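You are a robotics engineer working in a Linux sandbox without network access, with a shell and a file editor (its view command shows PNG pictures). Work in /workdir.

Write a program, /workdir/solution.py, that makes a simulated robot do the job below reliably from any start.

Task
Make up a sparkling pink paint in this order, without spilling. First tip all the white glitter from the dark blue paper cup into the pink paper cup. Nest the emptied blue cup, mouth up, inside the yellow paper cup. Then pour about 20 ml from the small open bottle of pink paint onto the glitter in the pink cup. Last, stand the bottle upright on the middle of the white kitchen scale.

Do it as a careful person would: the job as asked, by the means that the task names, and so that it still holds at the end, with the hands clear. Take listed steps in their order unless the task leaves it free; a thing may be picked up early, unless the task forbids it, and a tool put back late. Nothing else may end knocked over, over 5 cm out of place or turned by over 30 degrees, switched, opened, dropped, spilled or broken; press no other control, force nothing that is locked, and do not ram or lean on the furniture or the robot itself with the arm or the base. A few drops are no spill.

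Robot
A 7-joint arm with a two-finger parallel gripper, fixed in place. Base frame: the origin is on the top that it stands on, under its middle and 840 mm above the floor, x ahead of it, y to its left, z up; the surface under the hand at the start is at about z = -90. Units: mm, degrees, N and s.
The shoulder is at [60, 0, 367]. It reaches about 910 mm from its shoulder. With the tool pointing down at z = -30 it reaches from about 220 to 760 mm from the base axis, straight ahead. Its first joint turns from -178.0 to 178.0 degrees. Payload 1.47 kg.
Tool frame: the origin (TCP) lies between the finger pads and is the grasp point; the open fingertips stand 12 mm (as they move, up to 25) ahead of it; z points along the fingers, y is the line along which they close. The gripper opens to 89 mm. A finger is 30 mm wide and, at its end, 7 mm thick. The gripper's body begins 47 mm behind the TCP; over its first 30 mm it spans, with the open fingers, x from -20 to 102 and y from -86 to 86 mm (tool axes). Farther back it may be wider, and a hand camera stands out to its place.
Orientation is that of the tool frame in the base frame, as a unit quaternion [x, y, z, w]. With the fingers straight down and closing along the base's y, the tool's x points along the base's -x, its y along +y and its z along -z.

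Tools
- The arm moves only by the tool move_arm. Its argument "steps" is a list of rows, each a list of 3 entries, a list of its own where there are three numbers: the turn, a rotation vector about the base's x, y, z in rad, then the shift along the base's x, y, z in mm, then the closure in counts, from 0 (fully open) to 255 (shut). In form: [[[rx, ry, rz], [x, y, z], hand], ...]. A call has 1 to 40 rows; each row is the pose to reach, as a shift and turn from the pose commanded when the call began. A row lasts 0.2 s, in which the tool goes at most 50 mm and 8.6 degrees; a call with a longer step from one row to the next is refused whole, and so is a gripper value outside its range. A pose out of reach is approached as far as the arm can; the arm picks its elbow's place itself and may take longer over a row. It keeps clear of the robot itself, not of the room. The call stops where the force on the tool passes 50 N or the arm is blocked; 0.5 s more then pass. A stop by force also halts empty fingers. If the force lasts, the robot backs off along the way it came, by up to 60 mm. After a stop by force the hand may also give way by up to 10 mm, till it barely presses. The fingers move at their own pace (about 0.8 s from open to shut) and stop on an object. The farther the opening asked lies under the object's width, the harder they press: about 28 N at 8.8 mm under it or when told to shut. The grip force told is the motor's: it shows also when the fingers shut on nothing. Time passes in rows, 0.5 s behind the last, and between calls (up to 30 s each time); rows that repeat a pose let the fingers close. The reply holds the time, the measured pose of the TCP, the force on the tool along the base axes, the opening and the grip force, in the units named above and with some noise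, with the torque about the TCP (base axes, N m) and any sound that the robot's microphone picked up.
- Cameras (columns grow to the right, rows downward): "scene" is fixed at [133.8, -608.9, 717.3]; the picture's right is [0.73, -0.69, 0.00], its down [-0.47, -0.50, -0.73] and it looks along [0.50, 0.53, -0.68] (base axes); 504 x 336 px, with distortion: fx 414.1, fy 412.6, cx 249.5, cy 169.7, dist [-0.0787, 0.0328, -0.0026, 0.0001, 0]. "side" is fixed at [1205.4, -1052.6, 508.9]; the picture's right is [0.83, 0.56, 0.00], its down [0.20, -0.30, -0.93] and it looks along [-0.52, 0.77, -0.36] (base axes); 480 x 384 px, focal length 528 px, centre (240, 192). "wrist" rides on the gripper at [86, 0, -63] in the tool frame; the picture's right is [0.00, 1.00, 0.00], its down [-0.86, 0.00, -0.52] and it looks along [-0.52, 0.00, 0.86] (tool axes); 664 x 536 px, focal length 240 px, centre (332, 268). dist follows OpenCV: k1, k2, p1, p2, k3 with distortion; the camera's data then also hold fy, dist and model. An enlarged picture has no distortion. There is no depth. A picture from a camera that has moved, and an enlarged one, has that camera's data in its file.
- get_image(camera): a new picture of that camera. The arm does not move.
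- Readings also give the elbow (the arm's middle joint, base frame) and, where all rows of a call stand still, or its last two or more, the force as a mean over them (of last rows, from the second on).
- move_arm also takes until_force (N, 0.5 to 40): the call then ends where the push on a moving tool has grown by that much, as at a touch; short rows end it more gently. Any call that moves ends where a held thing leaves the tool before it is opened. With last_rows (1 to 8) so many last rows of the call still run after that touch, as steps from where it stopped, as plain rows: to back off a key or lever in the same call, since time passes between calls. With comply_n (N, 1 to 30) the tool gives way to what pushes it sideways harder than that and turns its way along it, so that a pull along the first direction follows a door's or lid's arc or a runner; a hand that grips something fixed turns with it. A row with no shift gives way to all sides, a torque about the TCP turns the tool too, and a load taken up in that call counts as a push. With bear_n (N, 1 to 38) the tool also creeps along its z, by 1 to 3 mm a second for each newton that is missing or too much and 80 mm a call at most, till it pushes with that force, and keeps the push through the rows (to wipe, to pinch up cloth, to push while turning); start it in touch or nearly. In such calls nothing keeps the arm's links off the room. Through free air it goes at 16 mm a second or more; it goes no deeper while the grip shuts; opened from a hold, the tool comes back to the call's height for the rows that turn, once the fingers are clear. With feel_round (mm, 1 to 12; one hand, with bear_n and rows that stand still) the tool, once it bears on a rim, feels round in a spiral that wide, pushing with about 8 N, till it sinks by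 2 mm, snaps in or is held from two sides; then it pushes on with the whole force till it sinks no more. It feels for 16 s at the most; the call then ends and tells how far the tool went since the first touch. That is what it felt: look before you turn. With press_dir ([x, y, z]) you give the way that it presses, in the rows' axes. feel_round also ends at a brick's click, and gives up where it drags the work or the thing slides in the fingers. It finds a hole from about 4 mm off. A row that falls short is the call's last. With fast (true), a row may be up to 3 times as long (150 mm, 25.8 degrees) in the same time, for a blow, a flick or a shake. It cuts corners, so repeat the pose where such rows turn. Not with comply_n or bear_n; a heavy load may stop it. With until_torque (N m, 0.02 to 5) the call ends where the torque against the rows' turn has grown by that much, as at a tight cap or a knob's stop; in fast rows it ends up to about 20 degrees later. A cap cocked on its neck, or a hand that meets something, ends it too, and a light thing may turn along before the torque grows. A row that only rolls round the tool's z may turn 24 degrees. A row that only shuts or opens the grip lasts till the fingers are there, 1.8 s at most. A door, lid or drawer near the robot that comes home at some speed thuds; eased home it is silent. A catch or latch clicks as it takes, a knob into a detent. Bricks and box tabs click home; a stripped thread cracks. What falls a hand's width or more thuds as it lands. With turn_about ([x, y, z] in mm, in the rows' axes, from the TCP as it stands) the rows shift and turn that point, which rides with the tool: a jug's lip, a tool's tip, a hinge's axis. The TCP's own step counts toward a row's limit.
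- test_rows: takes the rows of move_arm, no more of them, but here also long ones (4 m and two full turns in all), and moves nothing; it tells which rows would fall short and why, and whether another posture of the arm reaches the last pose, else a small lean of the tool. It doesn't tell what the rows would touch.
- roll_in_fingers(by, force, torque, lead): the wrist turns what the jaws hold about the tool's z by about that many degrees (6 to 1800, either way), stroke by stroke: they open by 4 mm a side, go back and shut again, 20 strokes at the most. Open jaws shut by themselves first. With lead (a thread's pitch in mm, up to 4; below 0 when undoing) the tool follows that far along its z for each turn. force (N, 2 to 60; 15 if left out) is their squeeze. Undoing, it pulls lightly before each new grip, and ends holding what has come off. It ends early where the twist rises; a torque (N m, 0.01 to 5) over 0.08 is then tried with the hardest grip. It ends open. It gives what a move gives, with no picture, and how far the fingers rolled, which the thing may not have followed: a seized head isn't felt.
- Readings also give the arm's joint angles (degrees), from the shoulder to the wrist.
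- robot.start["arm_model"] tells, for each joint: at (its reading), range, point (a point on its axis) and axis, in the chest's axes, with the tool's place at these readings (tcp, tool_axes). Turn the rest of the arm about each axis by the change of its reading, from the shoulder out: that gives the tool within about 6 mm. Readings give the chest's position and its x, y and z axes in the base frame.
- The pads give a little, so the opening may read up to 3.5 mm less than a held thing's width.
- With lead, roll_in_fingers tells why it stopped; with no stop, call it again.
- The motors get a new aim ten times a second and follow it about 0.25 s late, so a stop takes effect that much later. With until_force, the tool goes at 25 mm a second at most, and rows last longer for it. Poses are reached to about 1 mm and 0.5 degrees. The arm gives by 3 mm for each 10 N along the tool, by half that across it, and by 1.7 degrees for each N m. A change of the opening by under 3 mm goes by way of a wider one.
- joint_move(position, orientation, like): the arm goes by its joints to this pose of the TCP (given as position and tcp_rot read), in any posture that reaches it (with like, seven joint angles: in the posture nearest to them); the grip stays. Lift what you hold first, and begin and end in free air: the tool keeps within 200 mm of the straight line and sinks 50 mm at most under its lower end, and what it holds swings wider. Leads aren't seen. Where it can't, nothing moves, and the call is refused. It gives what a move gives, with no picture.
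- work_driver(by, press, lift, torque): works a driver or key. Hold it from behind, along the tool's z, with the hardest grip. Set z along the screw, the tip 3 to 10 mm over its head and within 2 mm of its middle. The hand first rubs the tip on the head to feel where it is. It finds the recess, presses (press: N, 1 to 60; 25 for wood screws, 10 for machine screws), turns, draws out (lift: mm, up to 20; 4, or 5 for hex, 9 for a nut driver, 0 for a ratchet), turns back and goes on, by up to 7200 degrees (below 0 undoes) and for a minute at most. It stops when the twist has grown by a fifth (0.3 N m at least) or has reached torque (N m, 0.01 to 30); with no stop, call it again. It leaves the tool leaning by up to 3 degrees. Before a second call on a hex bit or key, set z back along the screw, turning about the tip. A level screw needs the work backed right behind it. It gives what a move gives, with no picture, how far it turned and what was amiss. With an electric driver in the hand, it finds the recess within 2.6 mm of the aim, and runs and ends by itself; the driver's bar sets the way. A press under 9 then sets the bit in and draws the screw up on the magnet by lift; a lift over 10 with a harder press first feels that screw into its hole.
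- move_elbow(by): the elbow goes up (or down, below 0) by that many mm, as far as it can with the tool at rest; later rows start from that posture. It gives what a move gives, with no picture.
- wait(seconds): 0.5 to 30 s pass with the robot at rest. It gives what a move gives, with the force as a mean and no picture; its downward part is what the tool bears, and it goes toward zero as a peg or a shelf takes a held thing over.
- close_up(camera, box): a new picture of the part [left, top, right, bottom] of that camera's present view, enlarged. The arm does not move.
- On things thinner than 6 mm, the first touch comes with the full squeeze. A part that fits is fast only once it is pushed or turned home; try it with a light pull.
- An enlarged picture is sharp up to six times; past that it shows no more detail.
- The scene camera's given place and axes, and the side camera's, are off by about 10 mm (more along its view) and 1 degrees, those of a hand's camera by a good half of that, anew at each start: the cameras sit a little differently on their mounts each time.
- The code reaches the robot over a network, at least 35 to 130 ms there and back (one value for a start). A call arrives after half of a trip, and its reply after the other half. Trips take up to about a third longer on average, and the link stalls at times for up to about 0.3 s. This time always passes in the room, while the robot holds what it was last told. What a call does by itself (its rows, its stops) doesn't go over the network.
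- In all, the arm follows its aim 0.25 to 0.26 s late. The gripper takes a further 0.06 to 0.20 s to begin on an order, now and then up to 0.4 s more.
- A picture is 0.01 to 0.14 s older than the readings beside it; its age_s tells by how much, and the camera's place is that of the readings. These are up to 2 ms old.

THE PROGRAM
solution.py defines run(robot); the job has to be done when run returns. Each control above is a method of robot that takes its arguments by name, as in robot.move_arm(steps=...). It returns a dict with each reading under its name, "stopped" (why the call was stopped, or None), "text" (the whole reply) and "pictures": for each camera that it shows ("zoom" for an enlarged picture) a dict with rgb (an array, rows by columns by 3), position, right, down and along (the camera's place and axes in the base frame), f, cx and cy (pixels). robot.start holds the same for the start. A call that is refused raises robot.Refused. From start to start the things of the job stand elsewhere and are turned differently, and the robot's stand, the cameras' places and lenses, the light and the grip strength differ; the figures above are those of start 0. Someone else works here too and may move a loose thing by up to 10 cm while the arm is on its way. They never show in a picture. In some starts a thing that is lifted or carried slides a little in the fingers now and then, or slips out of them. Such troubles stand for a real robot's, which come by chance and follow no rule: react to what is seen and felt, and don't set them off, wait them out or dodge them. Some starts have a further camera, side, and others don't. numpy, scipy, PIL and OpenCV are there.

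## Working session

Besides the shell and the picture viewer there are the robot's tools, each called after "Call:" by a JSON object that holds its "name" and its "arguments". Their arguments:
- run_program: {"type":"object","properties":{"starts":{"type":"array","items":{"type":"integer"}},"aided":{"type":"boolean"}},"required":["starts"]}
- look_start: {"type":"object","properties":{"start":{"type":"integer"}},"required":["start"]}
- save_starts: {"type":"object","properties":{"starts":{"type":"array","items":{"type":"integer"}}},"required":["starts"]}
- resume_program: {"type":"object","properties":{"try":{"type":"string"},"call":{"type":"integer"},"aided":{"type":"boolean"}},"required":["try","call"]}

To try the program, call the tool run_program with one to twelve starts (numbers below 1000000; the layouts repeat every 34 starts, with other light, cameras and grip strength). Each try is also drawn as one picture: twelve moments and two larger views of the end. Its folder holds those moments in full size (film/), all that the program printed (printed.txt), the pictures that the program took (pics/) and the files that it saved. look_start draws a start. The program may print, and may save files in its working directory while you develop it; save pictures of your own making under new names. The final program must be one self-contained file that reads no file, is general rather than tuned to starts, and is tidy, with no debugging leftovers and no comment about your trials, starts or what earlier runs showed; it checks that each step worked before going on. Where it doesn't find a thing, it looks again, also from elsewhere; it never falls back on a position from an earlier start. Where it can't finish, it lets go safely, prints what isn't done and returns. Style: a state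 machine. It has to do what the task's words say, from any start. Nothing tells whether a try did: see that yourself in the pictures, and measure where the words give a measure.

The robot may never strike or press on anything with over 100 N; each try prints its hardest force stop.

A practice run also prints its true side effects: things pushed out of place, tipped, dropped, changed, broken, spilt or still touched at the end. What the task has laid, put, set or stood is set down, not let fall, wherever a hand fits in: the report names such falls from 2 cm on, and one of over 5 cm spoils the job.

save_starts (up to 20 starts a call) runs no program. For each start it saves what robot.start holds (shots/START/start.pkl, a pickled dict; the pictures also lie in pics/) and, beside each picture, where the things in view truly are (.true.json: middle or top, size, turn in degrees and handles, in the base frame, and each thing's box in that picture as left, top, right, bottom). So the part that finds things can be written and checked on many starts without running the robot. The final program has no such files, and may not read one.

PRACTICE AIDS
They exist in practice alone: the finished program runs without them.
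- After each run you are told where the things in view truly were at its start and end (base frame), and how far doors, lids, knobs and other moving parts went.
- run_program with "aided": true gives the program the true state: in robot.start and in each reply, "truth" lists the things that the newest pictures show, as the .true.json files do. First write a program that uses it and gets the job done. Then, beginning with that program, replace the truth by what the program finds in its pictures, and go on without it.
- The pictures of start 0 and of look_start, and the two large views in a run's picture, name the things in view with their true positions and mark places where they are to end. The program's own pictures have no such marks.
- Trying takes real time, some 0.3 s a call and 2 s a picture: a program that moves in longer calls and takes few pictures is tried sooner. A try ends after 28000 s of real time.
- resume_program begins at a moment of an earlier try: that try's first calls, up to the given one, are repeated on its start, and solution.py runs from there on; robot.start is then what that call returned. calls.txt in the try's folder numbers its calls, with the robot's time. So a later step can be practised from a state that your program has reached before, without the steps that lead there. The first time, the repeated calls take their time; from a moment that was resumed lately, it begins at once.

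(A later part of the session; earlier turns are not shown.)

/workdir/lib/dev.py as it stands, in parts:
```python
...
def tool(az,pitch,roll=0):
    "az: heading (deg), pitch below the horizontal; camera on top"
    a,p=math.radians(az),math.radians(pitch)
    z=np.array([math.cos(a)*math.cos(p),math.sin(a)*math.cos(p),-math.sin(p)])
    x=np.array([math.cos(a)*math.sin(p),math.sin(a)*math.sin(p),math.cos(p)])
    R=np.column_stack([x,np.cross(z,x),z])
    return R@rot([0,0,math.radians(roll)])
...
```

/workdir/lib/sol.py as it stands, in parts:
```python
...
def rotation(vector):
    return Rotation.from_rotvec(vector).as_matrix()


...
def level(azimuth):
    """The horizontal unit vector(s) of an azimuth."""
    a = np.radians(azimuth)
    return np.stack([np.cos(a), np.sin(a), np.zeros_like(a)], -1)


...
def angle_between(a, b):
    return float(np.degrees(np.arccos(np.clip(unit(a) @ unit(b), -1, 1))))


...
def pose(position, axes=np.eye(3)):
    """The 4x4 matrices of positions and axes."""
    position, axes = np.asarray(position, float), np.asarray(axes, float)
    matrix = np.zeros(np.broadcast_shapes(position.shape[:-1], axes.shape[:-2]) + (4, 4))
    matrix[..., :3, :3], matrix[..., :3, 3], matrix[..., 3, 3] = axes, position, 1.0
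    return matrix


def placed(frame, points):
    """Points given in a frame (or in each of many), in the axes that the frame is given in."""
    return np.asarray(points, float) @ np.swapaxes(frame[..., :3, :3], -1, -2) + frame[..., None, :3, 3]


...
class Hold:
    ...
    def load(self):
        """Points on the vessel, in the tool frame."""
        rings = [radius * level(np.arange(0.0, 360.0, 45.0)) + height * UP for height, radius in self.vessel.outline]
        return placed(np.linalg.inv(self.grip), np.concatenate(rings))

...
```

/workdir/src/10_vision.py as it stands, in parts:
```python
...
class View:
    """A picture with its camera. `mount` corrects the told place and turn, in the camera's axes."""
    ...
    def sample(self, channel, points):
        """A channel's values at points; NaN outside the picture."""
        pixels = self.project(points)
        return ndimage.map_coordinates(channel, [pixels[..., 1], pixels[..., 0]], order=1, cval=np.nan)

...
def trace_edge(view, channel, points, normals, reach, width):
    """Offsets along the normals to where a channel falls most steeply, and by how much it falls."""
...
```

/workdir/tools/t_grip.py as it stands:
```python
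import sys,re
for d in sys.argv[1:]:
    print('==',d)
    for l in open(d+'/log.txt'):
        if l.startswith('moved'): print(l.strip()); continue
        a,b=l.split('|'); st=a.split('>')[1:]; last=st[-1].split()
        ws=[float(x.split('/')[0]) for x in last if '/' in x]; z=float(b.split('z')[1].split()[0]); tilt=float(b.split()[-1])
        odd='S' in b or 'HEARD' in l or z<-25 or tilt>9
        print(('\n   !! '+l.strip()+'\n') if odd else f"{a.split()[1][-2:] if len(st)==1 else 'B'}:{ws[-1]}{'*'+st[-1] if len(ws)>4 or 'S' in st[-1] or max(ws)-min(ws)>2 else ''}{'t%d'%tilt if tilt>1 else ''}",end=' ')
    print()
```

```bash
cd /workdir; python3 tools/t_grip.py runs/023_start*
```

```text
== runs/023_start1
B:48.8 
   !! 0 119 >48.5/7 52.0/0 50.0/0 50.6/8 51.0/0 HEARD crack 46.2/0 46.9/11 48.9/7 48.9/4 51.4/7 | 48.7/1S z -53.0 -7.1 tilt 0
 
   !! 1 119 >50.5/14 50.5/0 HEARD crack 45.2/0 48.0/2 50.8/8 44.6/0 48.9/4 51.9/9 47.1/0 46.7/16 | 49.3/4S z -54.0 -21.5 tilt 0
 14:50.7 B:49.4*48.8/6 49.7/5 48.8/5 49.4/5 49.4/5 49.4/5  19:49.2 
   !! 2 114 >50.3/4 52.3/1 HEARD crack 45.5/0 49.6/5 52.7/7 52.6/0 64.0/0 45.4/0 49.9/5 50.2/1 | 50.2/2S z -54.0 -26.3 tilt 0
 
== runs/023_start143
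B:49.1*48.1/7 51.2/10 49.1/3 49.1/4 49.1/3 t7 
   !! 0 119 >48.5/6 49.6/10 48.8/2 HEARD crack 46.1/18 48.8/4 48.4/3 48.4/2 | 48.4/2 48.4/2 z -14.0 13.9 tilt 0
 19:49.0 14:50.6*51.5/5 56.7/0 50.6/4 50.6/4 50.6/4  
   !! 1 104+119 >52.9/2 53.3/2 53.3/2 >47.9/7 50.4/6 HEARD crack 62.3/0 48.6/3 48.6/2 48.6/2 | 48.6/2 48.6/2 z -15.0 13.9 tilt 0
 
   !! 2 114 >50.6/4 50.6/5 50.6/5 | 50.3/4S z -16.0 14.1 tilt 1
 B:48.6 19:49.2 14:50.5 
   !! 2 104+119 >52.8/2 52.8/2 52.8/2 >47.9/7 50.3/7 HEARD crack 61.4/0 42.2/12 46.5/5 47.7/2 47.7/2 47.7/2 | 47.7/2 47.7/2 z -15.0 14.0 tilt 4
 
== runs/023_start177
B:49.0 19:48.7 14:50.7*50.7/3S 50.7/3 50.7/3  B:47.4 19:48.8 14:49.4*50.6/5S 49.8/3 51.6/10 49.4/2 49.4/3 49.4/2  
   !! 0 104+119 >51.6/3 51.6/2 51.6/1 >50.1/8 HEARD crackS 48.4/3 48.4/3 48.4/3 | 48.4/3 48.4/2 z -15.0 14.0 tilt 0
 19:49.4*50.1/11 48.5/2 49.4/4 49.4/4 49.4/4  14:49.4*52.2/8S 49.4/4 49.4/3 49.4/3  
   !! 1 104+119 >52.4/4 53.1/1 53.1/1 53.1/1 >50.6/6 HEARD crackS 47.1/3 47.1/3 47.1/4 | 47.1/3 47.1/2 z -14.0 13.9 tilt 0
 14:51.4 B:48.9 
   !! 2 119 >47.7/8 47.3/4 HEARD crack 48.0/2 48.0/2 48.0/2 | 48.0/2S z -54.0 -25.8 tilt 1
 
== runs/023_start35

   !! 0 104+119 >54.8/6S 53.0/2 53.0/2 53.0/2 >53.0/10 HEARD crackS 48.4/3 48.4/3 48.4/3 | 48.4/2 48.4/2 z -14.0 16.9 tilt 0
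 moved [441.0, -531.0, -54.0] [383.0, -468.0, -54.0]
19:49.2 14:50.4*49.1/9 51.4/12 50.4/3 50.4/3 50.4/3  B:48.9*48.4/5 48.4/4 48.9/4 48.9/4 48.9/4  
   !! 1 119 >48.9/8 48.2/3 48.2/3 48.2/3 | 48.2/3S z -54.0 -26.0 tilt 0
 14:49.6 
   !! 1 104+119 >52.3/3 52.1/2 52.1/2 >58.9/0 HEARD crack 48.4/4 48.4/3 48.2/3 | 48.2/3 48.2/3 z -14.0 15.1 tilt 0
 14:50.9 B:48.3 19:49.1 14:48.9 
   !! 2 104+119 >52.7/2 53.2/1 53.2/2 53.2/2 >49.5/7 HEARD crackS 48.4/3 48.4/3 48.4/3 | 48.4/3 48.4/3 z -15.0 12.6 tilt 0
 
== runs/023_start41
B:49.2 19:49.3 14:50.1*50.9/4S 50.1/3 50.1/3 50.1/3  
   !! 0 104+119 >49.7/0 52.6/2 52.6/1 52.6/1 >50.4/7 HEARD crackS 43.2/14 48.3/2 48.3/2 48.3/2 | 48.3/2 48.3/2 z -13.0 14.2 tilt 0
 19:49.0*49.9/6 49.6/6 49.0/5 49.0/5 49.0/6  
   !! 1 114 >50.1/4 50.4/8 51.0/1 HEARD crack 62.8/0 50.0/2 50.0/2 50.0/2 | 50.0/2 50.0/2 z -14.0 15.4 tilt 0
 14:51.0 
   !! 2 104+119 >54.4/3S 67.1/0 52.8/2 52.8/2 52.8/2 >48.8/4 HEARD crackS 48.2/2 48.2/2 48.2/2 | 48.2/2 48.2/2 z -13.0 12.7 tilt 0
 
== runs/023_start69

   !! 0 104+119 >62.9/0 53.6/3 53.6/2 53.6/2 >48.5/7 54.7/2 HEARD crack 48.0/3 48.0/2 48.0/3 | 50.5/1 47.7/3 z -13.0 14.7 tilt 0
 
   !! 1 119 >49.7/7 49.7/6 49.7/6 | 49.7/5 47.2/0S z -54.0 14.0 tilt 0
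 14:51.0 B:49.4 19:49.2 14:50.7*49.5/9 51.2/4 50.7/4 50.7/4 50.7/4  B:49.2 19:48.9 
   !! 1 114 >50.8/5 50.8/4 50.8/4 | 49.2/0S z -54.0 12.6 tilt 0
 
   !! 1 104+119 >53.4/3 53.4/2 53.4/3 >49.5/5 49.5/6 49.5/5 | 49.5/5 47.3/0S z -54.0 38.1 tilt 0
 14:51.2 
   !! 2 104+119 >53.8/3 53.8/3 53.8/3 >48.9/7 61.2/0 HEARD crack 48.5/2 48.5/2 48.5/2 | 48.5/3 48.5/3 z -15.0 14.5 tilt 1
 
```

```bash
cd /workdir; sed -n '/^ 28 /,/^ 36 /p' runs/020_start1/log.txt | cut -c1-150; for d in runs/011_* runs/019_* runs/020_* runs/009_*; do echo $d $(grep -o 'pink\[[^]]*\]' $d/log.txt 2>/dev/null | tr -d 'pink[]' | awk 'NR>6{x=$1;y=$2; if(px!="" && (x-px)^2+(y-py)^2>100) print "moved",px,py,x,y; px=x;py=y}'); done
```

```text
 28 take_cup/take                PIC wrist
      [costs] best 0.0 of 23/33 
 29 tip_glitter/locate/look      move8 t=52.0 p=[339.8, -458.9, 78.9] F=[0.2, -0.4, -0.1] w=48.2 g=2.8 q=[-56, 46, -3, 138, 0, -51, 2]  
        truth: cup[341, -461, 51, 0]
 30 tip_glitter/locate/look      PIC wrist
      [update] pink[ 404.8 -565.1  -90.4] yellow[ 579.3 -357.4  -90.4]
      [costs] best 0.7 of 30/264 [-89.  20.  40.   0.]
 31 tip_glitter                  move3 t=54.0 p=[368.7, -542.7, 73.8] F=[0.8, 0.4, 0.2] w=48.2 g=2.4 q=[-68, 52, 0, 118, -23, -39, 5]  
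        truth: cup[370, -544, 46, 0]
 32 tip_glitter                  move25 t=59.6 p=[384.6, -588.0, 60.3] F=[0.0, -0.7, -0.4] w=48.2 g=2.6 q=[-92, 62, 40, 88, -73, 35, -59]  
        truth: cup[372, -608, 44, 60]
 33 tip_glitter/stays            PIC wrist
      [update] pink[ 401.4 -564.8  -90.4]
 34 tip_glitter                  move24 t=65.1 p=[403.5, -555.4, 38.6] F=[-0.1, 0.3, 0.0] w=48.2 g=2.9 q=[-63, 67, 19, 102, -146, 83, -7]  
        truth: cup[399, -578, 55, 130]
 35 tip_glitter/wait             wait t=67.7 p=[403.5, -555.0, 39.0] F=[-0.2, 0.0, -0.2] w=48.2 g=2.3 q=[-63, 66, 19, 102, -146, 83, -6]  
        truth: cup[399, -577, 55, 130]
 36 tip_glitter                  PIC wrist
runs/011_start0
runs/011_start5
runs/011_start6
runs/011_start9
runs/019_start40
runs/019_start6
runs/019_start74
runs/020_start1 moved 441.2 -529.8 405.3 -566.
runs/020_start2
runs/020_start3
runs/020_start4
runs/020_start7
runs/020_start9
runs/009_start0
runs/009_start6
```

```bash
cd /workdir; grep -n -E "pink\[|move|join|truth" runs/020_start1/log.txt | sed -n '1,40p' | cut -c1-150; grep -l -i moved runs/*/log.txt runs/*/printed.txt 2>/dev/null; grep -i moved runs/01*/log.txt runs/021*/log.txt | head
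```

```text
1:        truth: cup[222, -492, -54, 0] cup[441, -531, -54, 0] cup[581, -358, -54, 0] bottle[61, -417, -46, 0]
2:      [discover] blue[ 224.4 -497.1] pink[ 443.9 -535.8] bottle[  62.6 -422.8] scale[ 301.3 -281. ]
3:  1 survey                       move5 t=2.7 p=[258.8, -435.7, 301.8] F=[-0.7, -0.5, 0.9] w=88.7 g=0.0 q=[-78, 3, 13, 117, -1, 60, 97]  
4:        truth: scale[289, -288, -81, 0]
5:  2 survey/straighten            join t=5.3 p=[259.5, -436.6, 299.5] F=[0.5, 0.3, 0.8] w=88.7 g=0.0 q=[-66, -8, 0, 138, 0, 30, 0]  
7:      [discover] blue[ 224.4 -497.1] pink[ 443.9 -535.8] bottle[  62.6 -422.8] scale[ 301.3 -281. ] yellow[ 585.7 -353.2]
8:  4 survey/straighten            join t=8.1 p=[222.9, -441.5, 200.7] F=[-0.2, -0.6, 0.8] w=88.7 g=0.0 q=[-146, 17, 61, 149, -49, -9, 10]  
10:      [discover] blue[ 224.4 -497.1] pink[ 443.9 -535.8] bottle[  62.6 -422.8] scale[ 301.3 -281. ] yellow[ 585.7 -353.2]
11:  6 survey/straighten            join t=11.6 p=[344.5, -374.6, 200.0] F=[0.8, 0.2, 0.1] w=88.7 g=0.1 q=[-11, 5, -41, 142, -23, 18, 53]  
13:      [discover] blue[ 224.4 -497.1] pink[ 443.9 -535.8] bottle[  62.6 -422.8] scale[ 301.3 -281. ] yellow[ 585.7 -353.2]
16:  8 survey/look                  move7 t=15.1 p=[501.8, -295.7, 36.7] F=[0.4, 0.2, 0.1] w=88.7 g=0.0 q=[-3, 60, -34, 133, -15, -54, 38]  
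19: 10 survey/look                  move6 t=17.2 p=[407.6, -486.1, 75.5] F=[-0.8, -0.6, -0.5] w=88.7 g=0.1 q=[-82, 46, 28, 104, -40, 29, 27]  
22: 12 survey/look                  move8 t=19.7 p=[460.3, -434.6, 36.0] F=[-0.8, 1.0, -0.2] w=88.7 g=0.1 q=[-21, 50, -20, 106, -77, 26, 139]  
23:        truth: cup[404, -565, -54, 0]
26:      [update] blue[ 223.6 -493.1  -90.4] bottle[  61.8 -420.   -90.4] pink[ 442.9 -530.5  -90.4] scale[ 299.8 -276.6  -90.4] yellow[ 581.  -356.6 
27:      [update] blue[ 223.5 -491.9  -90.4] bottle[  59.9 -417.6  -90.4] pink[ 442.4 -529.1  -90.4] scale[ 300.8 -275.7  -90.4] yellow[ 581.2 -355.4 
28:      [update] blue[ 223.4 -493.6  -90.4] bottle[  60.  -419.8  -90.4] pink[ 443.4 -530.9  -90.4] scale[ 300.4 -278.3  -90.4] yellow[ 581.3 -356.7 
29:      [update] blue[ 223.9 -492.8  -90.4] bottle[  58.  -419.3  -90.4] pink[ 442.8 -529.8  -90.4] scale[ 301.6 -276.7  -90.4] yellow[ 581.3 -356.1 
30:      [update] pink[ 442.3 -531.   -90.4] yellow[ 581.2 -356.2  -90.4]
31:      [update] blue[ 221.  -491.6  -90.4] pink[ 441.2 -529.8  -90.4] scale[ 302.4 -277.3  -90.4] yellow[ 581.1 -356.5  -90.4]
32:      [update] blue[ 221.8 -494.   -90.4] pink[ 405.3 -566.   -90.4]
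34: 14 take_cup/take/reset_posture  move5 t=27.8 p=[347.2, -481.9, 169.8] F=[-0.8, 0.1, -0.7] w=88.7 g=0.1 q=[-25, 26, -30, 124, -84, 20, 127]  
35: 15 take_cup/take/reset_posture/straighten join t=31.8 p=[347.9, -480.0, 169.6] F=[0.0, -0.1, 0.6] w=88.7 g=0.1 q=[-58, 26, -1, 140, -1, -31, 1]  
36: 16 take_cup/take/set_fingers    move1 t=32.6 p=[348.0, -480.1, 169.6] F=[0.2, -0.5, -0.1] w=88.7 g=0.1 q=[-58, 26, -1, 140, -1, -31, 1]  
38: 17 take_cup/take/locate/look    move5 t=34.2 p=[190.5, -393.0, 67.4] F=[-0.4, 0.4, 0.1] w=88.7 g=0.1 q=[-66, 35, -6, 158, -3, -49, 5]  
40:      [update] blue[ 222.7 -490.3  -90.4] bottle[  58.5 -416.8  -90.4] pink[ 403.6 -561.8  -90.4] scale[ 299.3 -274.7  -90.4]
43: 19 take_cup/take                move6 t=39.1 p=[246.4, -444.4, 20.1] F=[-0.3, -0.4, 0.4] w=88.7 g=0.1 q=[-34, 60, -5, 117, 83, -43, -3]  
46: 21 take_cup/take                move5 t=40.9 p=[224.4, -492.6, -26.2] F=[0.7, 0.0, 0.0] w=88.7 g=0.1 q=[-37, 70, -9, 106, 78, -39, -2]  
49: 23 take_cup/take                move1 t=41.8 p=[222.1, -491.9, -26.4] F=[-0.4, -0.3, -0.2] w=88.7 g=0.0 q=[-38, 70, -9, 107, 77, -39, -2]  
50: 24 take_cup/take/set_fingers    move1 t=43.9 p=[222.4, -491.9, -24.9] F=[0.8, 1.9, 3.7] w=45.7 g=17.8 q=[-37, 70, -9, 107, 77, -40, -1]  {'heard':
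51:        truth: cup[222, -493, -54, 0]
53:        truth: cup[221, -494, -54, 0]
54: 26 take_cup/take                move3 t=47.7 p=[221.5, -491.9, -11.0] F=[0.1, 0.1, 0.2] w=48.2 g=2.6 q=[-37, 68, -9, 109, 78, -39, -3]  
55:        truth: cup[221, -494, -39, 0]
56: 27 take_cup/take                move6 t=49.5 p=[222.0, -490.0, 93.3] F=[-0.3, -0.7, 0.3] w=48.2 g=2.5 q=[-37, 50, -9, 118, 87, -39, -18]  
57:        truth: cup[221, -492, 65, 1]
60: 29 tip_glitter/locate/look      move8 t=52.0 p=[339.8, -458.9, 78.9] F=[0.2, -0.4, -0.1] w=48.2 g=2.8 q=[-56, 46, -3, 138, 0, -51, 2]  
61:        truth: cup[341, -461, 51, 0]
63:      [update] pink[ 404.8 -565.1  -90.4] yellow[ 579.3 -357.4  -90.4]
65: 31 tip_glitter                  move3 t=54.0 p=[368.7, -542.7, 73.8] F=[0.8, 0.4, 0.2] w=48.2 g=2.4 q=[-68, 52, 0, 118, -23, -39, 5]  
runs/009_start6/log.txt
runs/018_start108/log.txt
runs/022_start69/log.txt
runs/023_start35/log.txt
runs/009_start6/printed.txt
runs/018_start108/log.txt:moved [626.0, -12.0, -54.0] [666.0, -95.0, -54.0]
```

```bash
cd /workdir; grep -i -B6 -A4 moved runs/009_start6/log.txt | cut -c1-200 | head -50; cat runs/009_start6/printed.txt | cut -c1-200 | head; grep -n -i -B3 -A12 "moved" runs/018_start108/solution.py | head -50
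```

```text
              ~~^^^^^^
           ~~~~~~~~~~~~^^
Refused: row 1 steps farther than a row can; nothing moved

END real 95 s
EXC Refused('row 1 steps farther than a row can; nothing moved')
15-            arm.move([S.shifted(tool@S.pose([0,0,-70]),80*S.UP),tool@S.pose([0,0,-70]),tool],step=30)
16-            r=robot.wait(seconds=0.5)
17-            if cup(r,ci)['centre']==c: break
18:            print('moved',c,cup(r,ci)['centre'],file=f)
19-        for rep in range(14):
20-            count=119
21-            tool=hold.upright(S.at_height(cup(r,ci)['centre'],-90),az); arm.move([tool]); t0=robot.wait(seconds=0.5)['t']
22-            r=robot.move_arm(steps=[[[0,0,0],[0,0,0],count]]); out=['%.1f'%(r['t']-t0),fmt(r)]; t0=r['t']
23-            r=robot.move_arm(steps=[[[0,0,0],[0,0,z],count] for z in (4,8)]); out+=['%.1f'%(r['t']-t0),fmt(r)]
24-            r=robot.wait(seconds=25 if rep==0 else 1.5); out.append(fmt(r))
25-            print(ci,*out,cup(r,ci)['centre'][2],file=f,flush=True)
26-            r=robot.move_arm(steps=[[[0,0,0],[0,0,-7],count],[[0,0,0],[0,0,-7],0]]); arm.note(r); arm.aim=arm.pose if r['stopped'] else S.shifted(arm.aim,1*S.UP)
27-        arm.move([tool@S.pose([0,0,-70]),S.shifted(tool@S.pose([0,0,-70]),80*S.UP)])
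```

```bash
cd /workdir; cat > tools/t_crop.py <<'EOF'
import sys,pickle; sys.path.insert(0,'/workdir/lib')
import numpy as np, cv2
name=sys.argv[1]; rows=[]
for run in sys.argv[2:]:
    P=[p for p in pickle.load(open(f'runs/{run}/pics.pkl','rb')) if p['grip'] and p['grip'][0]==name and p['cam']=='wrist'][:7]
    row=[]
    for p in P:
        im=p['pic']['rgb'][260:490,217:447] if name=='blue' else p['pic']['rgb'][290:470,242:422]
        im=(255*(cv2.resize(im,(280,280),interpolation=cv2.INTER_CUBIC)/255.)**0.6).astype(np.uint8)
        cv2.putText(im,f"{run[9:]} {p['n']}",(2,14),0,0.5,(255,255,0)); row.append(im)
    rows.append(np.hstack(row+[np.zeros((280,280,3),np.uint8)]*(7-len(row))))
cv2.imwrite('view/s.png',np.vstack(rows)[...,::-1])
EOF
python3 tools/t_crop.py blue 020_start{2,3,4,9} 011_start{5,6}; cp view/s.png view/s1.png; python3 tools/t_crop.py bottle 020_start{1,2,3,7,9} 011_start5
```

```text
(no output)
```

View /workdir/view/s1.png

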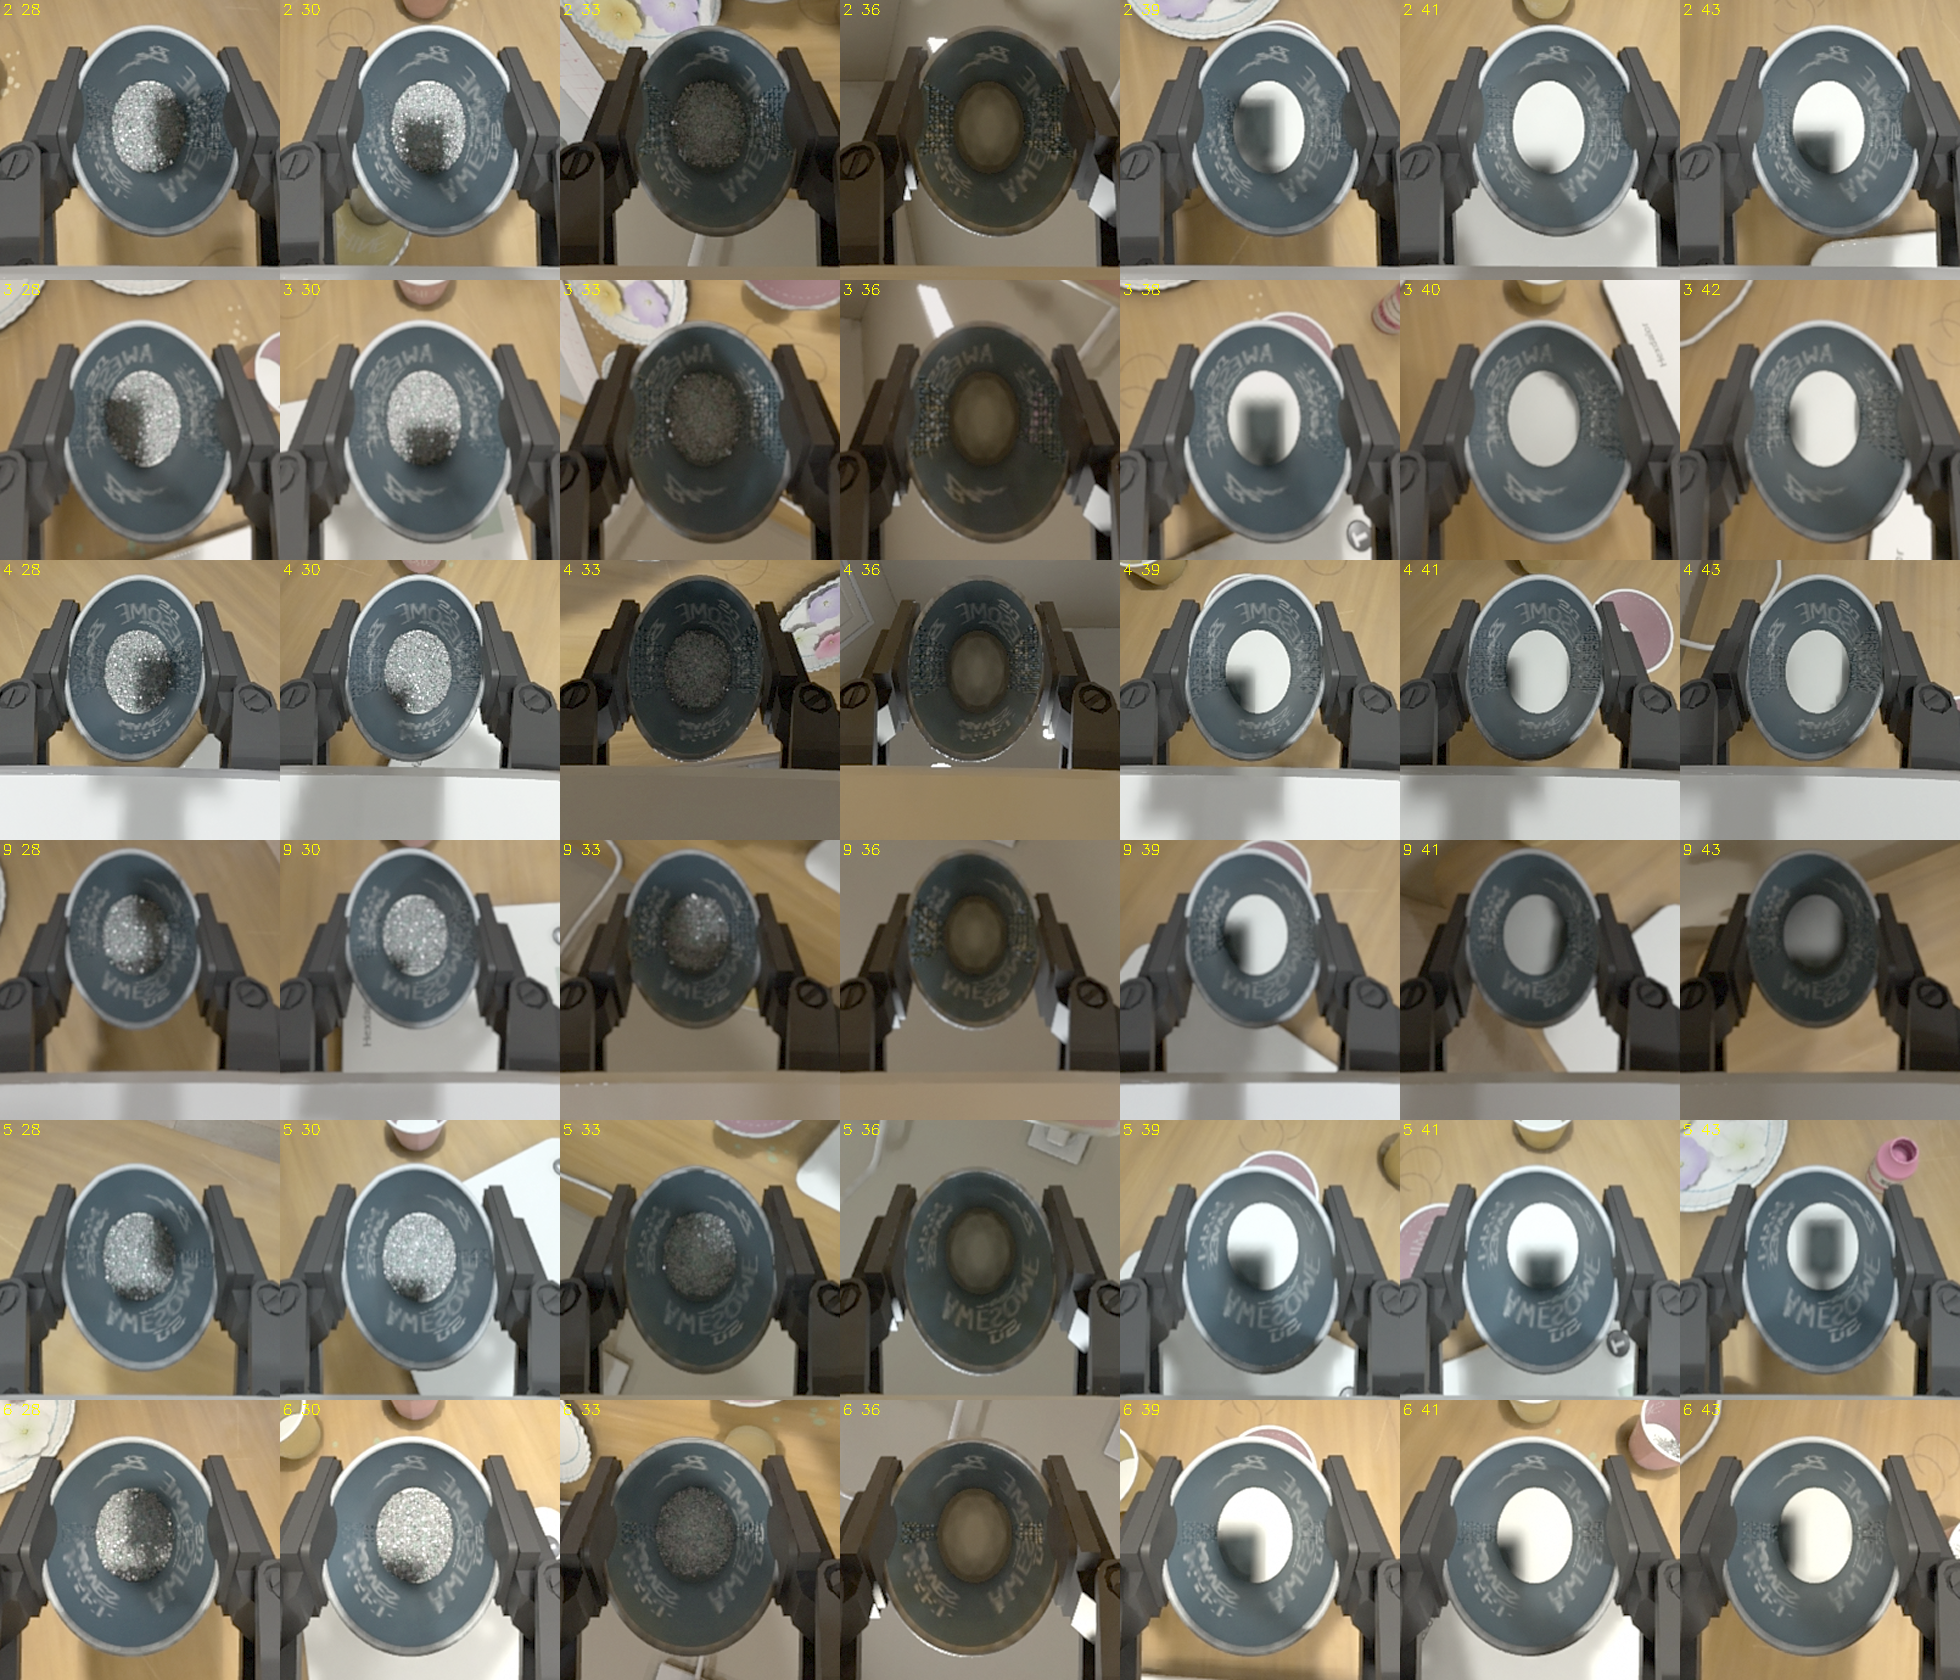

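View /workdir/view/s.png

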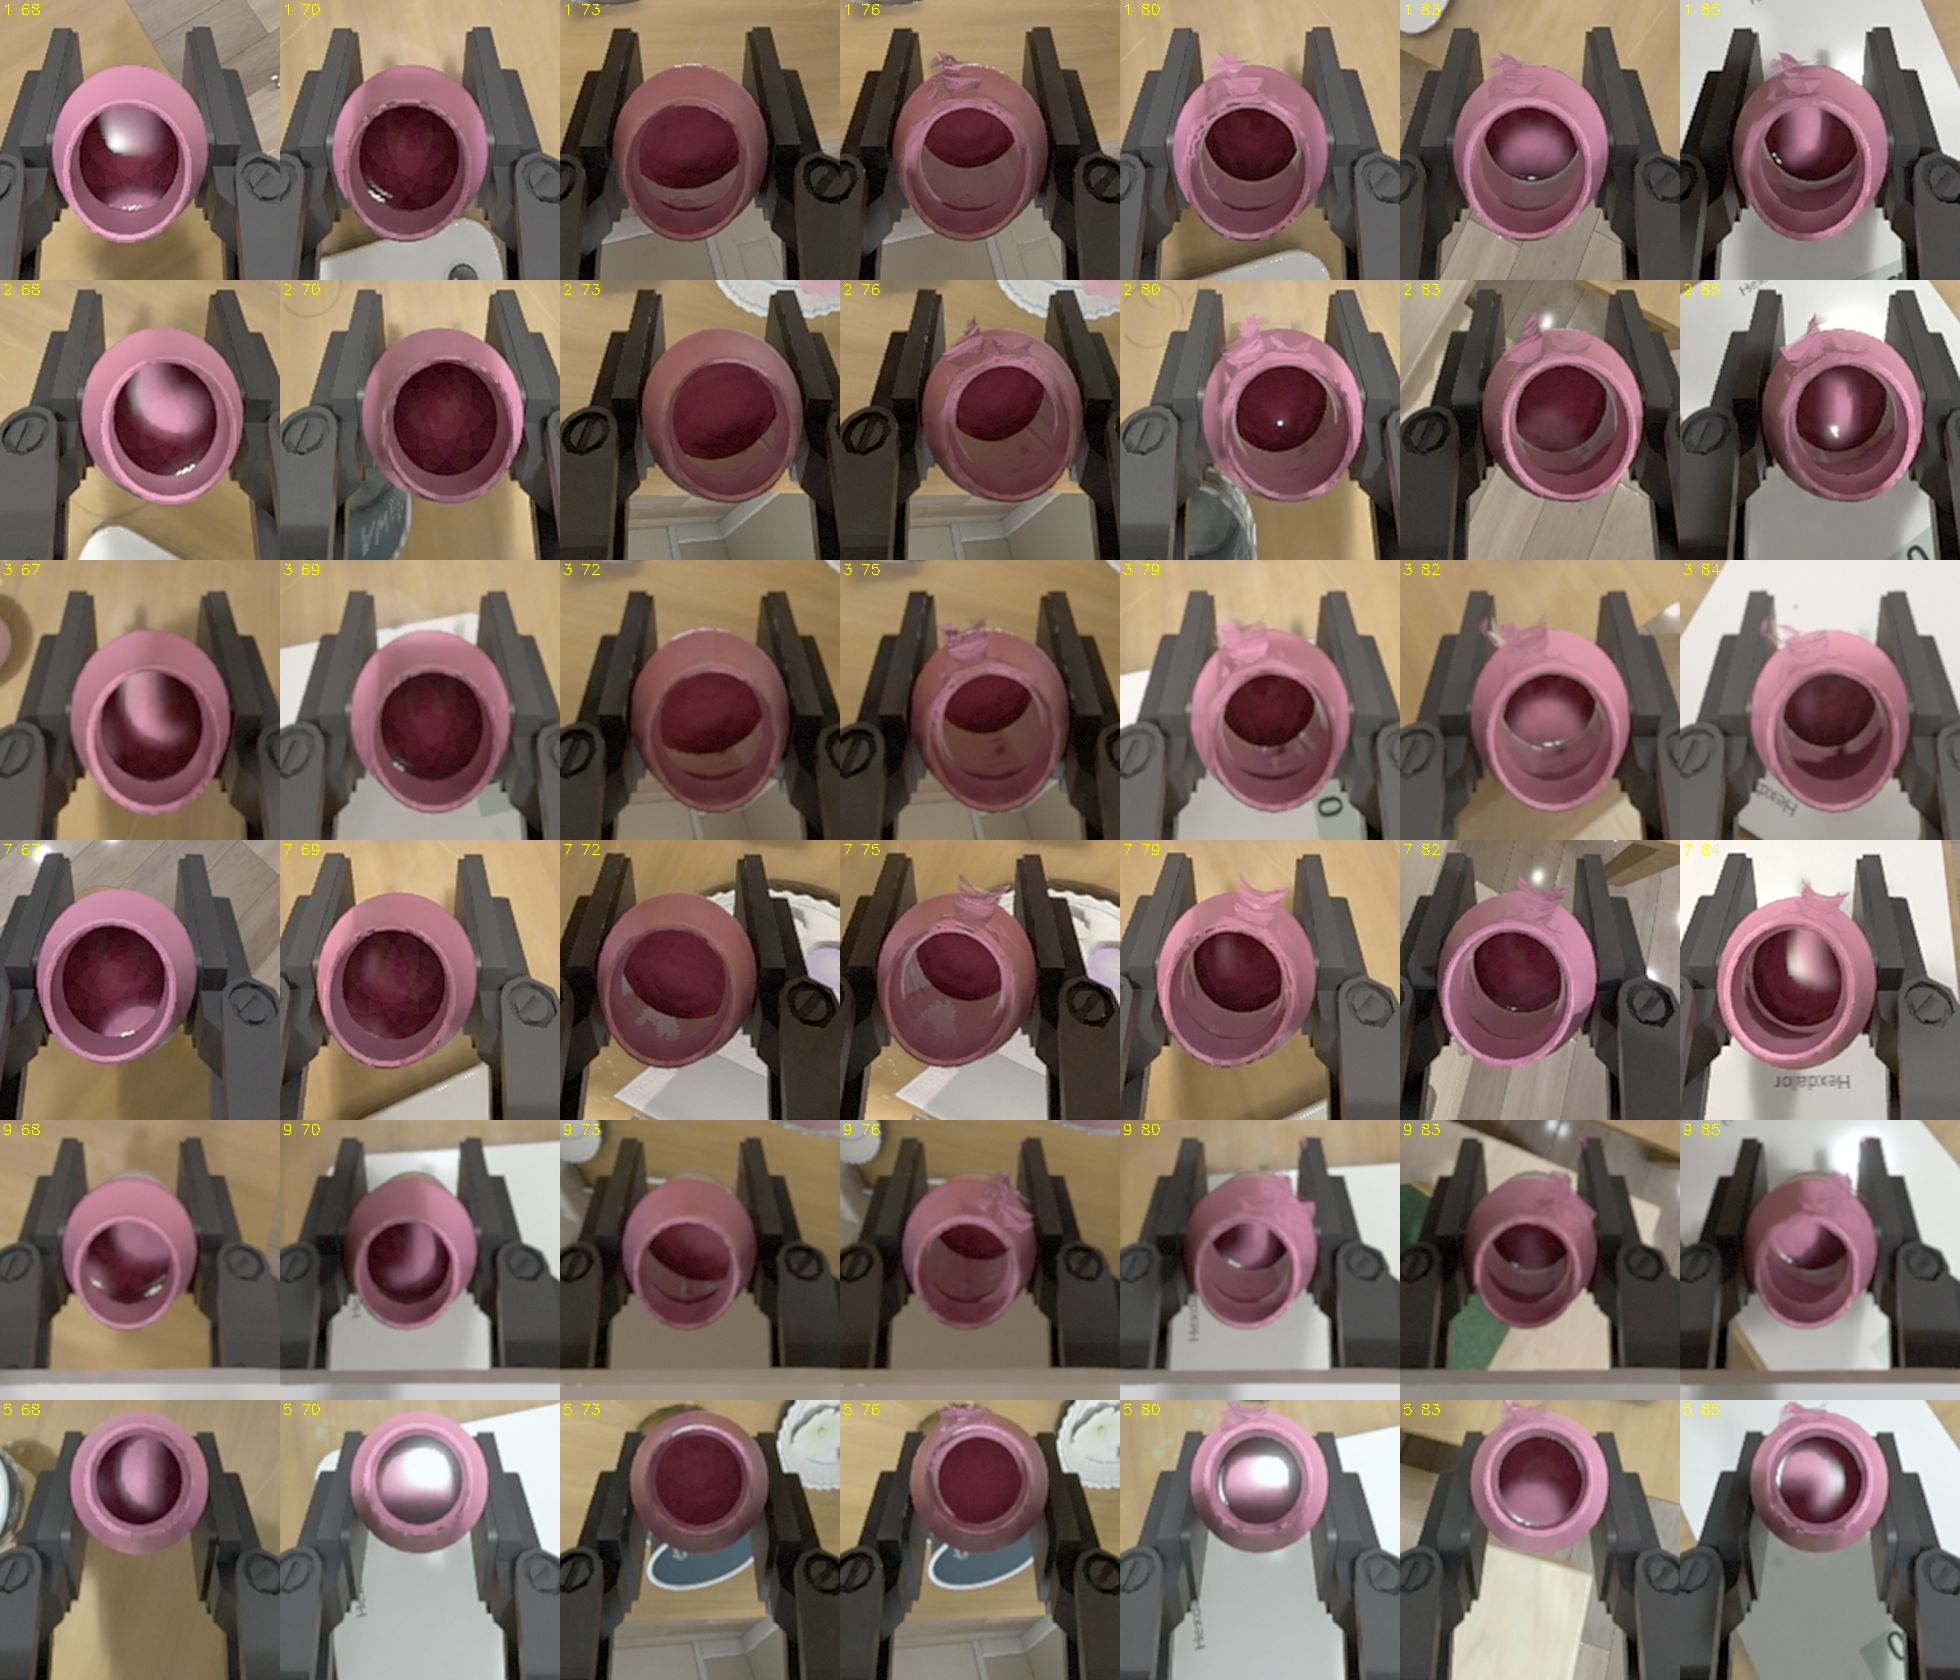

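```bash
cd /workdir; cat > tools/t_hand.py <<'EOF'
import sys,pickle,time; sys.path.insert(0,'/workdir/lib')
import numpy as np, sol as S, cv2
from scipy.spatial.transform import Rotation as R
from scipy.optimize import minimize
np.set_printoptions(precision=1,suppress=True,linewidth=200)
import os
RINGS=eval(os.environ.get('RINGS','0')) or {'blue':(71,((70.5,29.6,'red',-0.25),(4.7,22.4,'red',0.25))),'bottle':(88,((88,9.0,'red',-0.15),(88,10.5,'pinkness',0.08),(65,17,'pinkness',0.08)))}
def slid(frame,top,v):
    v=np.asarray(v,float)
    turn=S.rotation(np.radians(v[...,3,None])*[0,1,0])
    return frame@S.pose(v[...,:3]+top*S.UP,turn)@S.pose(-top*S.UP)
def score(view,frames,rings,oval,gap,n=48,each=False):
    out=S.level(np.arange(n)*360/n); tot=[]
    for h,r,ch,c in rings:
        ring=r*out*[1+oval,1-oval,0]+h*S.UP
        a,b=(view.sample(getattr(view,ch),S.placed(frames,ring+d*out)) for d in(-gap,gap))
        tot.append(np.tanh(np.nan_to_num(a-b)/c).mean(-1))
    return np.array(tot) if each else np.mean(tot,0)
def fit(view,frame,name):
    top,rings=RINGS[name]; oval=0.11*(name=='blue')
    G=np.stack(np.meshgrid(np.arange(-12,12.1,1),[0.],np.arange(-12,12.1,3),np.arange(-21,21.1,1.5)),-1).reshape(-1,4)
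    s=score(view,slid(frame,top,G),rings,oval,1.0,24); v=np.r_[G[s.argmax()],oval]
    for gap in(1.0,0.5):
        f=lambda v:-score(view,slid(frame,top,v[:4]),rings,v[4]*(name=='blue'),gap)
        v=minimize(f,v,method='Nelder-Mead',options=dict(initial_simplex=v+np.vstack([np.zeros(5),np.diag([gap,gap,2*gap,2*gap,.02])]),xatol=.02,fatol=1e-4)).x
    return v,score(view,slid(frame,top,v[:4]),rings,v[4]*(name=='blue'),.5,each=True),slid(frame,top,v[:4])
if __name__=='__main__':
  which=sys.argv[1]
  for run in sys.argv[2:]:
    P=pickle.load(open(f'runs/{run}/pics.pkl','rb')); print(run)
    for p in P:
        if not p['grip'] or p['cam']!='wrist' or not p['truth'] or p['grip'][0]!=which: continue
        name,grip=p['grip']; L=p['last']; tool=S.pose(L['position'],R.from_quat(L['tcp_rot']).as_matrix()); ves=tool@np.linalg.inv(grip)
        view=S.View(p['pic'],p['mount']); view.red=np.log(view.rgb[...,0]+10)
        t0=time.time(); v,s,fr=fit(view,ves,name)
        mid=S.placed(fr,[[0,0,35.5 if name=='blue' else 44]])[0]
        T=[t for t in p['truth'] if t['name']==('paper cup' if name=='blue' else 'paint bottle')]
        t=min(T,key=lambda t:np.linalg.norm(t['centre']-mid))
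        print(f"  {p['n']} w{L['grip_width']} {v[:4]} e{v[4]:.3f} s{(100*s).astype(int)} err {(t['centre']-mid)@ves[:3,:3]} t{t['tilt']-S.angle_between(fr[:3,2],S.UP):.1f} ({t['tilt']})")
EOF
time python3 tools/t_hand.py blue 020_start{2,7,9} 011_start{0,5,6} 019_start40
```

```text
020_start2
  28 w49.8 [  3.    0.2 -11.2   0. ] e0.079 s[57 79] err [-3.5 -0.3 12.8] t-0.3 (0)
  30 w49.8 [ 1.8 -0.6 -8.4 -0.1] e0.073 s[78 81] err [-2.4  0.1 11.1] t-0.1 (0)
  33 w49.8 [-0.4  1.1 -8.5 -1.7] e0.076 s[63 38] err [-1.1 -1.8 10. ] t1.7 (60)
  36 w49.8 [ -0.1   0.7 -11.6  -2.3] e0.121 s[48 37] err [-2.1 -0.7 13.3] t2.1 (130)
  39 w49.8 [  1.6  -0.1 -10.6  -0.2] e0.087 s[70 85] err [-2.   0.5 12.3] t-0.2 (0)
  41 w49.8 [-0.2 -0.7 -9.2 -1.4] e0.088 s[66 88] err [-1.6  0.3 10.8] t-1.7 (0)
  43 w49.8 [  1.4  -0.3 -10.3  -0. ] e0.080 s[75 66] err [-1.6  0.4 11.2] t0.7 (1)
020_start7
  28 w49.6 [ 1.9 -0.2 -7.6  0. ] e0.104 s[72 60] err [-0.9 -1.2  8.1] t-0.3 (0)
  30 w49.6 [ 1.8 -0.2 -7.9  0.1] e0.105 s[75 68] err [-0.9 -1.2  7.6] t-0.1 (0)
  33 w49.6 [  2.   -0.2 -10.3  -1.7] e0.094 s[58 53] err [-1.  -1.2 10.7] t1.4 (60)
  36 w49.6 [ 1.4  0.1 -1.9 -8.8] e0.090 s[51 14] err [-5.4 -1.6  1.3] t6.3 (129)
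  38 w49.6 [ 1.   0.4 -9.4 -2.5] e0.101 s[68 75] err [-1.1 -1.3  9.1] t-0.6 (2)
  40 w49.6 [ 2.  -0.4 -8.3 -1.5] e0.098 s[57 96] err [-1.4 -0.7  7.7] t0.6 (2)
  42 w49.6 [  2.9  -0.7 -10.6  -1. ] e0.109 s[49 86] err [-1.9 -0.9 10.8] t1.1 (2)
020_start9
  28 w49.3 [ 2.5 -1.1 -9.7 -0.6] e0.107 s[84 58] err [-0.9  0.1  9. ] t-0.4 (0)
  30 w49.3 [ 0.9 -1.4 -8.5 -1.3] e0.123 s[76 85] err [-0.9  0.1  8.2] t-1.4 (0)
  33 w49.3 [  2.1  -0.9 -10.4  -0.9] e0.109 s[59 38] err [-1.  -0.1  9.6] t0.7 (60)
  36 w49.3 [  0.5  -1.4 -14.3  -1.2] e0.109 s[56 36] err [ 0.1  0.  13.7] t1.1 (130)
  39 w49.3 [ 1.7 -2.1 -9.5 -0.5] e0.116 s[79 73] err [-0.2  1.1  9. ] t-0.4 (0)
  41 w49.3 [  2.2  -0.1 -14.2   0.3] e0.135 s[62 80] err [-0.6 -0.6 13.7] t-0.4 (0)
  43 w49.3 [ 0.3 -1.2 -8.3 -0.4] e0.137 s[71 42] err [ 0.8 -0.2  8. ] t-0.2 (0)
011_start0
  28 w52.2 [ -1.5   0.8  -3.6 -12.3] e0.077 s[92 28] err [-5.5 -0.9  3.6] t-11.2 (1)
  30 w52.2 [-0.7  0.4 -7.9 -1. ] e0.045 s[86 59] err [ 1.3 -0.5  8.4] t-0.1 (1)
  33 w52.2 [ -1.4  -0.   -2.1 -12. ] e0.104 s[41 22] err [-5.   0.5  1.6] t10.2 (59)
  36 w52.2 [ -0.8  -0.2  -1.5 -12. ] e0.104 s[55 17] err [-5.5  0.3  0.9] t10.4 (129)
  39 w52.2 [-0.1  0.1 -8.4 -1.2] e0.070 s[58 91] err [ 0.1 -0.1  8.7] t-0.2 (1)
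  41 w52.2 [ 0.5  1.6 -7.  -0.6] e0.037 s[87 54] err [ 0.3 -1.6  7.6] t0.3 (1)
  43 w52.2 [ 0.4  1.3 -6.8 -0.8] e0.039 s[85 46] err [ 0.6 -1.4  6.8] t0.1 (1)
011_start5
  28 w51.4 [ 0.7  1.2 -6.9  0. ] e0.088 s[84 50] err [-0.2  0.2  6.4] t-0.1 (0)
  30 w51.4 [ 0.9  0.7 -7.2 -0.1] e0.087 s[85 80] err [-0.7 -0.4  6.6] t-0.1 (0)
  33 w51.4 [ 0.2  0.9 -8.3 -1.5] e0.082 s[60 51] err [-1.6 -0.4  8.3] t0.6 (59)
  36 w51.4 [ -2.   -0.2 -11.4  -5.9] e0.080 s[61 40] err [-0.2  0.5 11.1] t1.4 (126)
  39 w51.4 [-0.4 -0.5 -6.6 -5.9] e0.095 s[70 41] err [-0.6  0.1  6.2] t1.0 (7)
  41 w51.4 [-0.8 -0.2 -8.1 -6.8] e0.099 s[62 64] err [-1.4 -0.7  7.8] t0.1 (7)
  43 w51.4 [-1.9 -0.8 -8.7 -7.7] e0.085 s[56 94] err [-0.5  0.9  8.9] t-0.5 (7)
011_start6
  28 w51.9 [ 0.7 -0.1 -4.4 -0.4] e0.086 s[61 50] err [0.2 0.2 4.6] t-0.4 (0)
  30 w51.9 [ 1.8 -0.4 -6.3 -0.3] e0.059 s[85 85] err [-1.1 -0.3  5.6] t-0.3 (0)
  33 w51.9 [ 2.  -0.1 -6.2 -0.8] e0.049 s[79 54] err [-0.9 -0.2  6.4] t0.6 (60)
  36 w51.9 [ -1.2   0.8 -10.1  -2.1] e0.089 s[28 71] err [ 1.1 -1.   9.7] t2.2 (130)
  39 w51.9 [ 1.  -0.3 -6.3 -0.5] e0.059 s[83 69] err [-0.   0.3  6.5] t-0.4 (0)
  41 w51.9 [-0.7 -0.2 -5.4 -1.1] e0.074 s[69 82] err [1.3 0.3 5.1] t-1.3 (0)
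  43 w51.9 [ 1.2 -0.7 -6.4  0.1] e0.057 s[81 71] err [0.  0.4 6.3] t-0.3 (0)
019_start40
real	0m8.563s
user	0m8.290s
sys	0m0.344s
```

```bash
cd /workdir; cat > tools/t_oval.py <<'EOF'
import sys,pickle,time; sys.path.insert(0,'/workdir/lib')
import numpy as np, sol as S, cv2
from scipy.spatial.transform import Rotation as R
from scipy.optimize import least_squares
np.set_printoptions(precision=1,suppress=True,linewidth=200)
def ell(view,ves,h,ab,ch,sign):
    ang=np.arange(0,360,5.); out=S.level(ang); v=np.array([1.,0,*ab])
    for reach in(4,2,1.2):
        pts=np.r_[v[:2],h]+out*[v[2],v[3],0]
        off,st=S.trace_edge(view,sign*ch,S.placed(ves,pts),out@ves[:3,:3].T,reach,1.0)
        q=(pts+off[:,None]*out)[st>0.25]
        f=least_squares(lambda v:(np.linalg.norm((q[:,:2]-v[:2])/v[2:],axis=1)-1)*25,v,loss='cauchy',f_scale=.3); v=f.x
    return v,np.median(np.abs(f.fun))
for run in sys.argv[1:]:
    P=pickle.load(open(f'runs/{run}/pics.pkl','rb')); o=[]
    for p in P:
        if not p['grip'] or p['cam']!='wrist' or p['grip'][0]!='blue' or 'look' not in p['ctx']: continue
        name,grip=p['grip']; L=p['last']; tool=S.pose(L['position'],R.from_quat(L['tcp_rot']).as_matrix()); ves=tool@np.linalg.inv(grip)
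        view=S.View(p['pic'],p['mount']); red=np.log(view.rgb[...,0]+10)
        a,ea=ell(view,ves,70.5,(31,25),red,-1); b,eb=ell(view,ves,4.7,(23.5,19),red,1)
        o.append(f"w{L['grip_width']} rim{a} {ea:.2f} floor{b} {eb:.2f}")
    print(run,' | '.join(o))
EOF
python3 tools/t_oval.py 020_start{1,2,3,4,7,9} 011_start{0,5,6}
```

```text
020_start1 w48.2 rim[ 2.2 -0.6 29.  25.3] 0.16 floor[ 2.2 -0.7 22.9 19.1] 0.16 | w48.2 rim[ 2.   0.2 28.9 25.1] 0.12 floor[ 2.   0.3 22.8 18.3] 0.07
020_start2 w49.8 rim[ 1.1 -0.6 28.8 25.3] 0.20 floor[ 1.5 -0.4 22.9 19.4] 0.22 | w49.8 rim[-0.3 -0.2 29.7 25.4] 0.08 floor[ 1.1 -0.3 22.5 18.7] 0.06
020_start3 w49.7 rim[-0.2  1.  30.3 25.8] 0.14 floor[ 0.9 -0.3 23.1 19.1] 0.16 | w49.7 rim[ 2.1 -0.7 29.9 25.6] 0.22 floor[ 1.4  0.3 22.8 18.7] 0.12
020_start4 w49.5 rim[ 0.   0.1 31.1 24.5] 0.24 floor[ 1.3  0.7 22.7 19. ] 0.18 | w49.5 rim[ 0.2  0.3 31.2 24.5] 0.20 floor[ 1.6  1.1 22.7 18.4] 0.08
020_start7 w49.6 rim[-0.  -2.  31.5 25.7] 0.12 floor[ 1.8 -0.4 22.7 19.5] 0.19 | w49.6 rim[ 0.7 -2.  31.  25.8] 0.19 floor[ 3.5 -0.4 22.8 18.9] 0.07
020_start9 w49.3 rim[ 1.1 -1.  31.1 24.4] 0.22 floor[ 2.3 -1.6 23.2 19.2] 0.12 | w49.3 rim[ 0.  -1.1 31.3 24.5] 0.26 floor[ 1.5 -1.4 23.  18.7] 0.06
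011_start0 w52.2 rim[ 0.2  1.3 29.1 26.7] 0.05 floor[ 0.7  0.3 22.5 20. ] 0.28 | w52.2 rim[ 1.   1.8 29.2 26.8] 0.06 floor[ 1.5  1.  22.5 19.3] 0.14
011_start5 w51.4 rim[ 0.8  0.8 30.  24.9] 0.39 floor[ 0.9  0.7 22.8 20.1] 0.16 | w51.4 rim[ 0.6  0.8 30.  25. ] 0.30 floor[ 4.7 -1.  26.9 20.1] 0.23
011_start6 w51.9 rim[ 1.8 -0.6 29.1 26.7] 0.08 floor[ 2.1 -0.7 22.9 20.1] 0.14 | w51.9 rim[-0.7 -0.2 30.2 26.5] 0.15 floor[ 0.5 -0.4 22.8 19.6] 0.05
```

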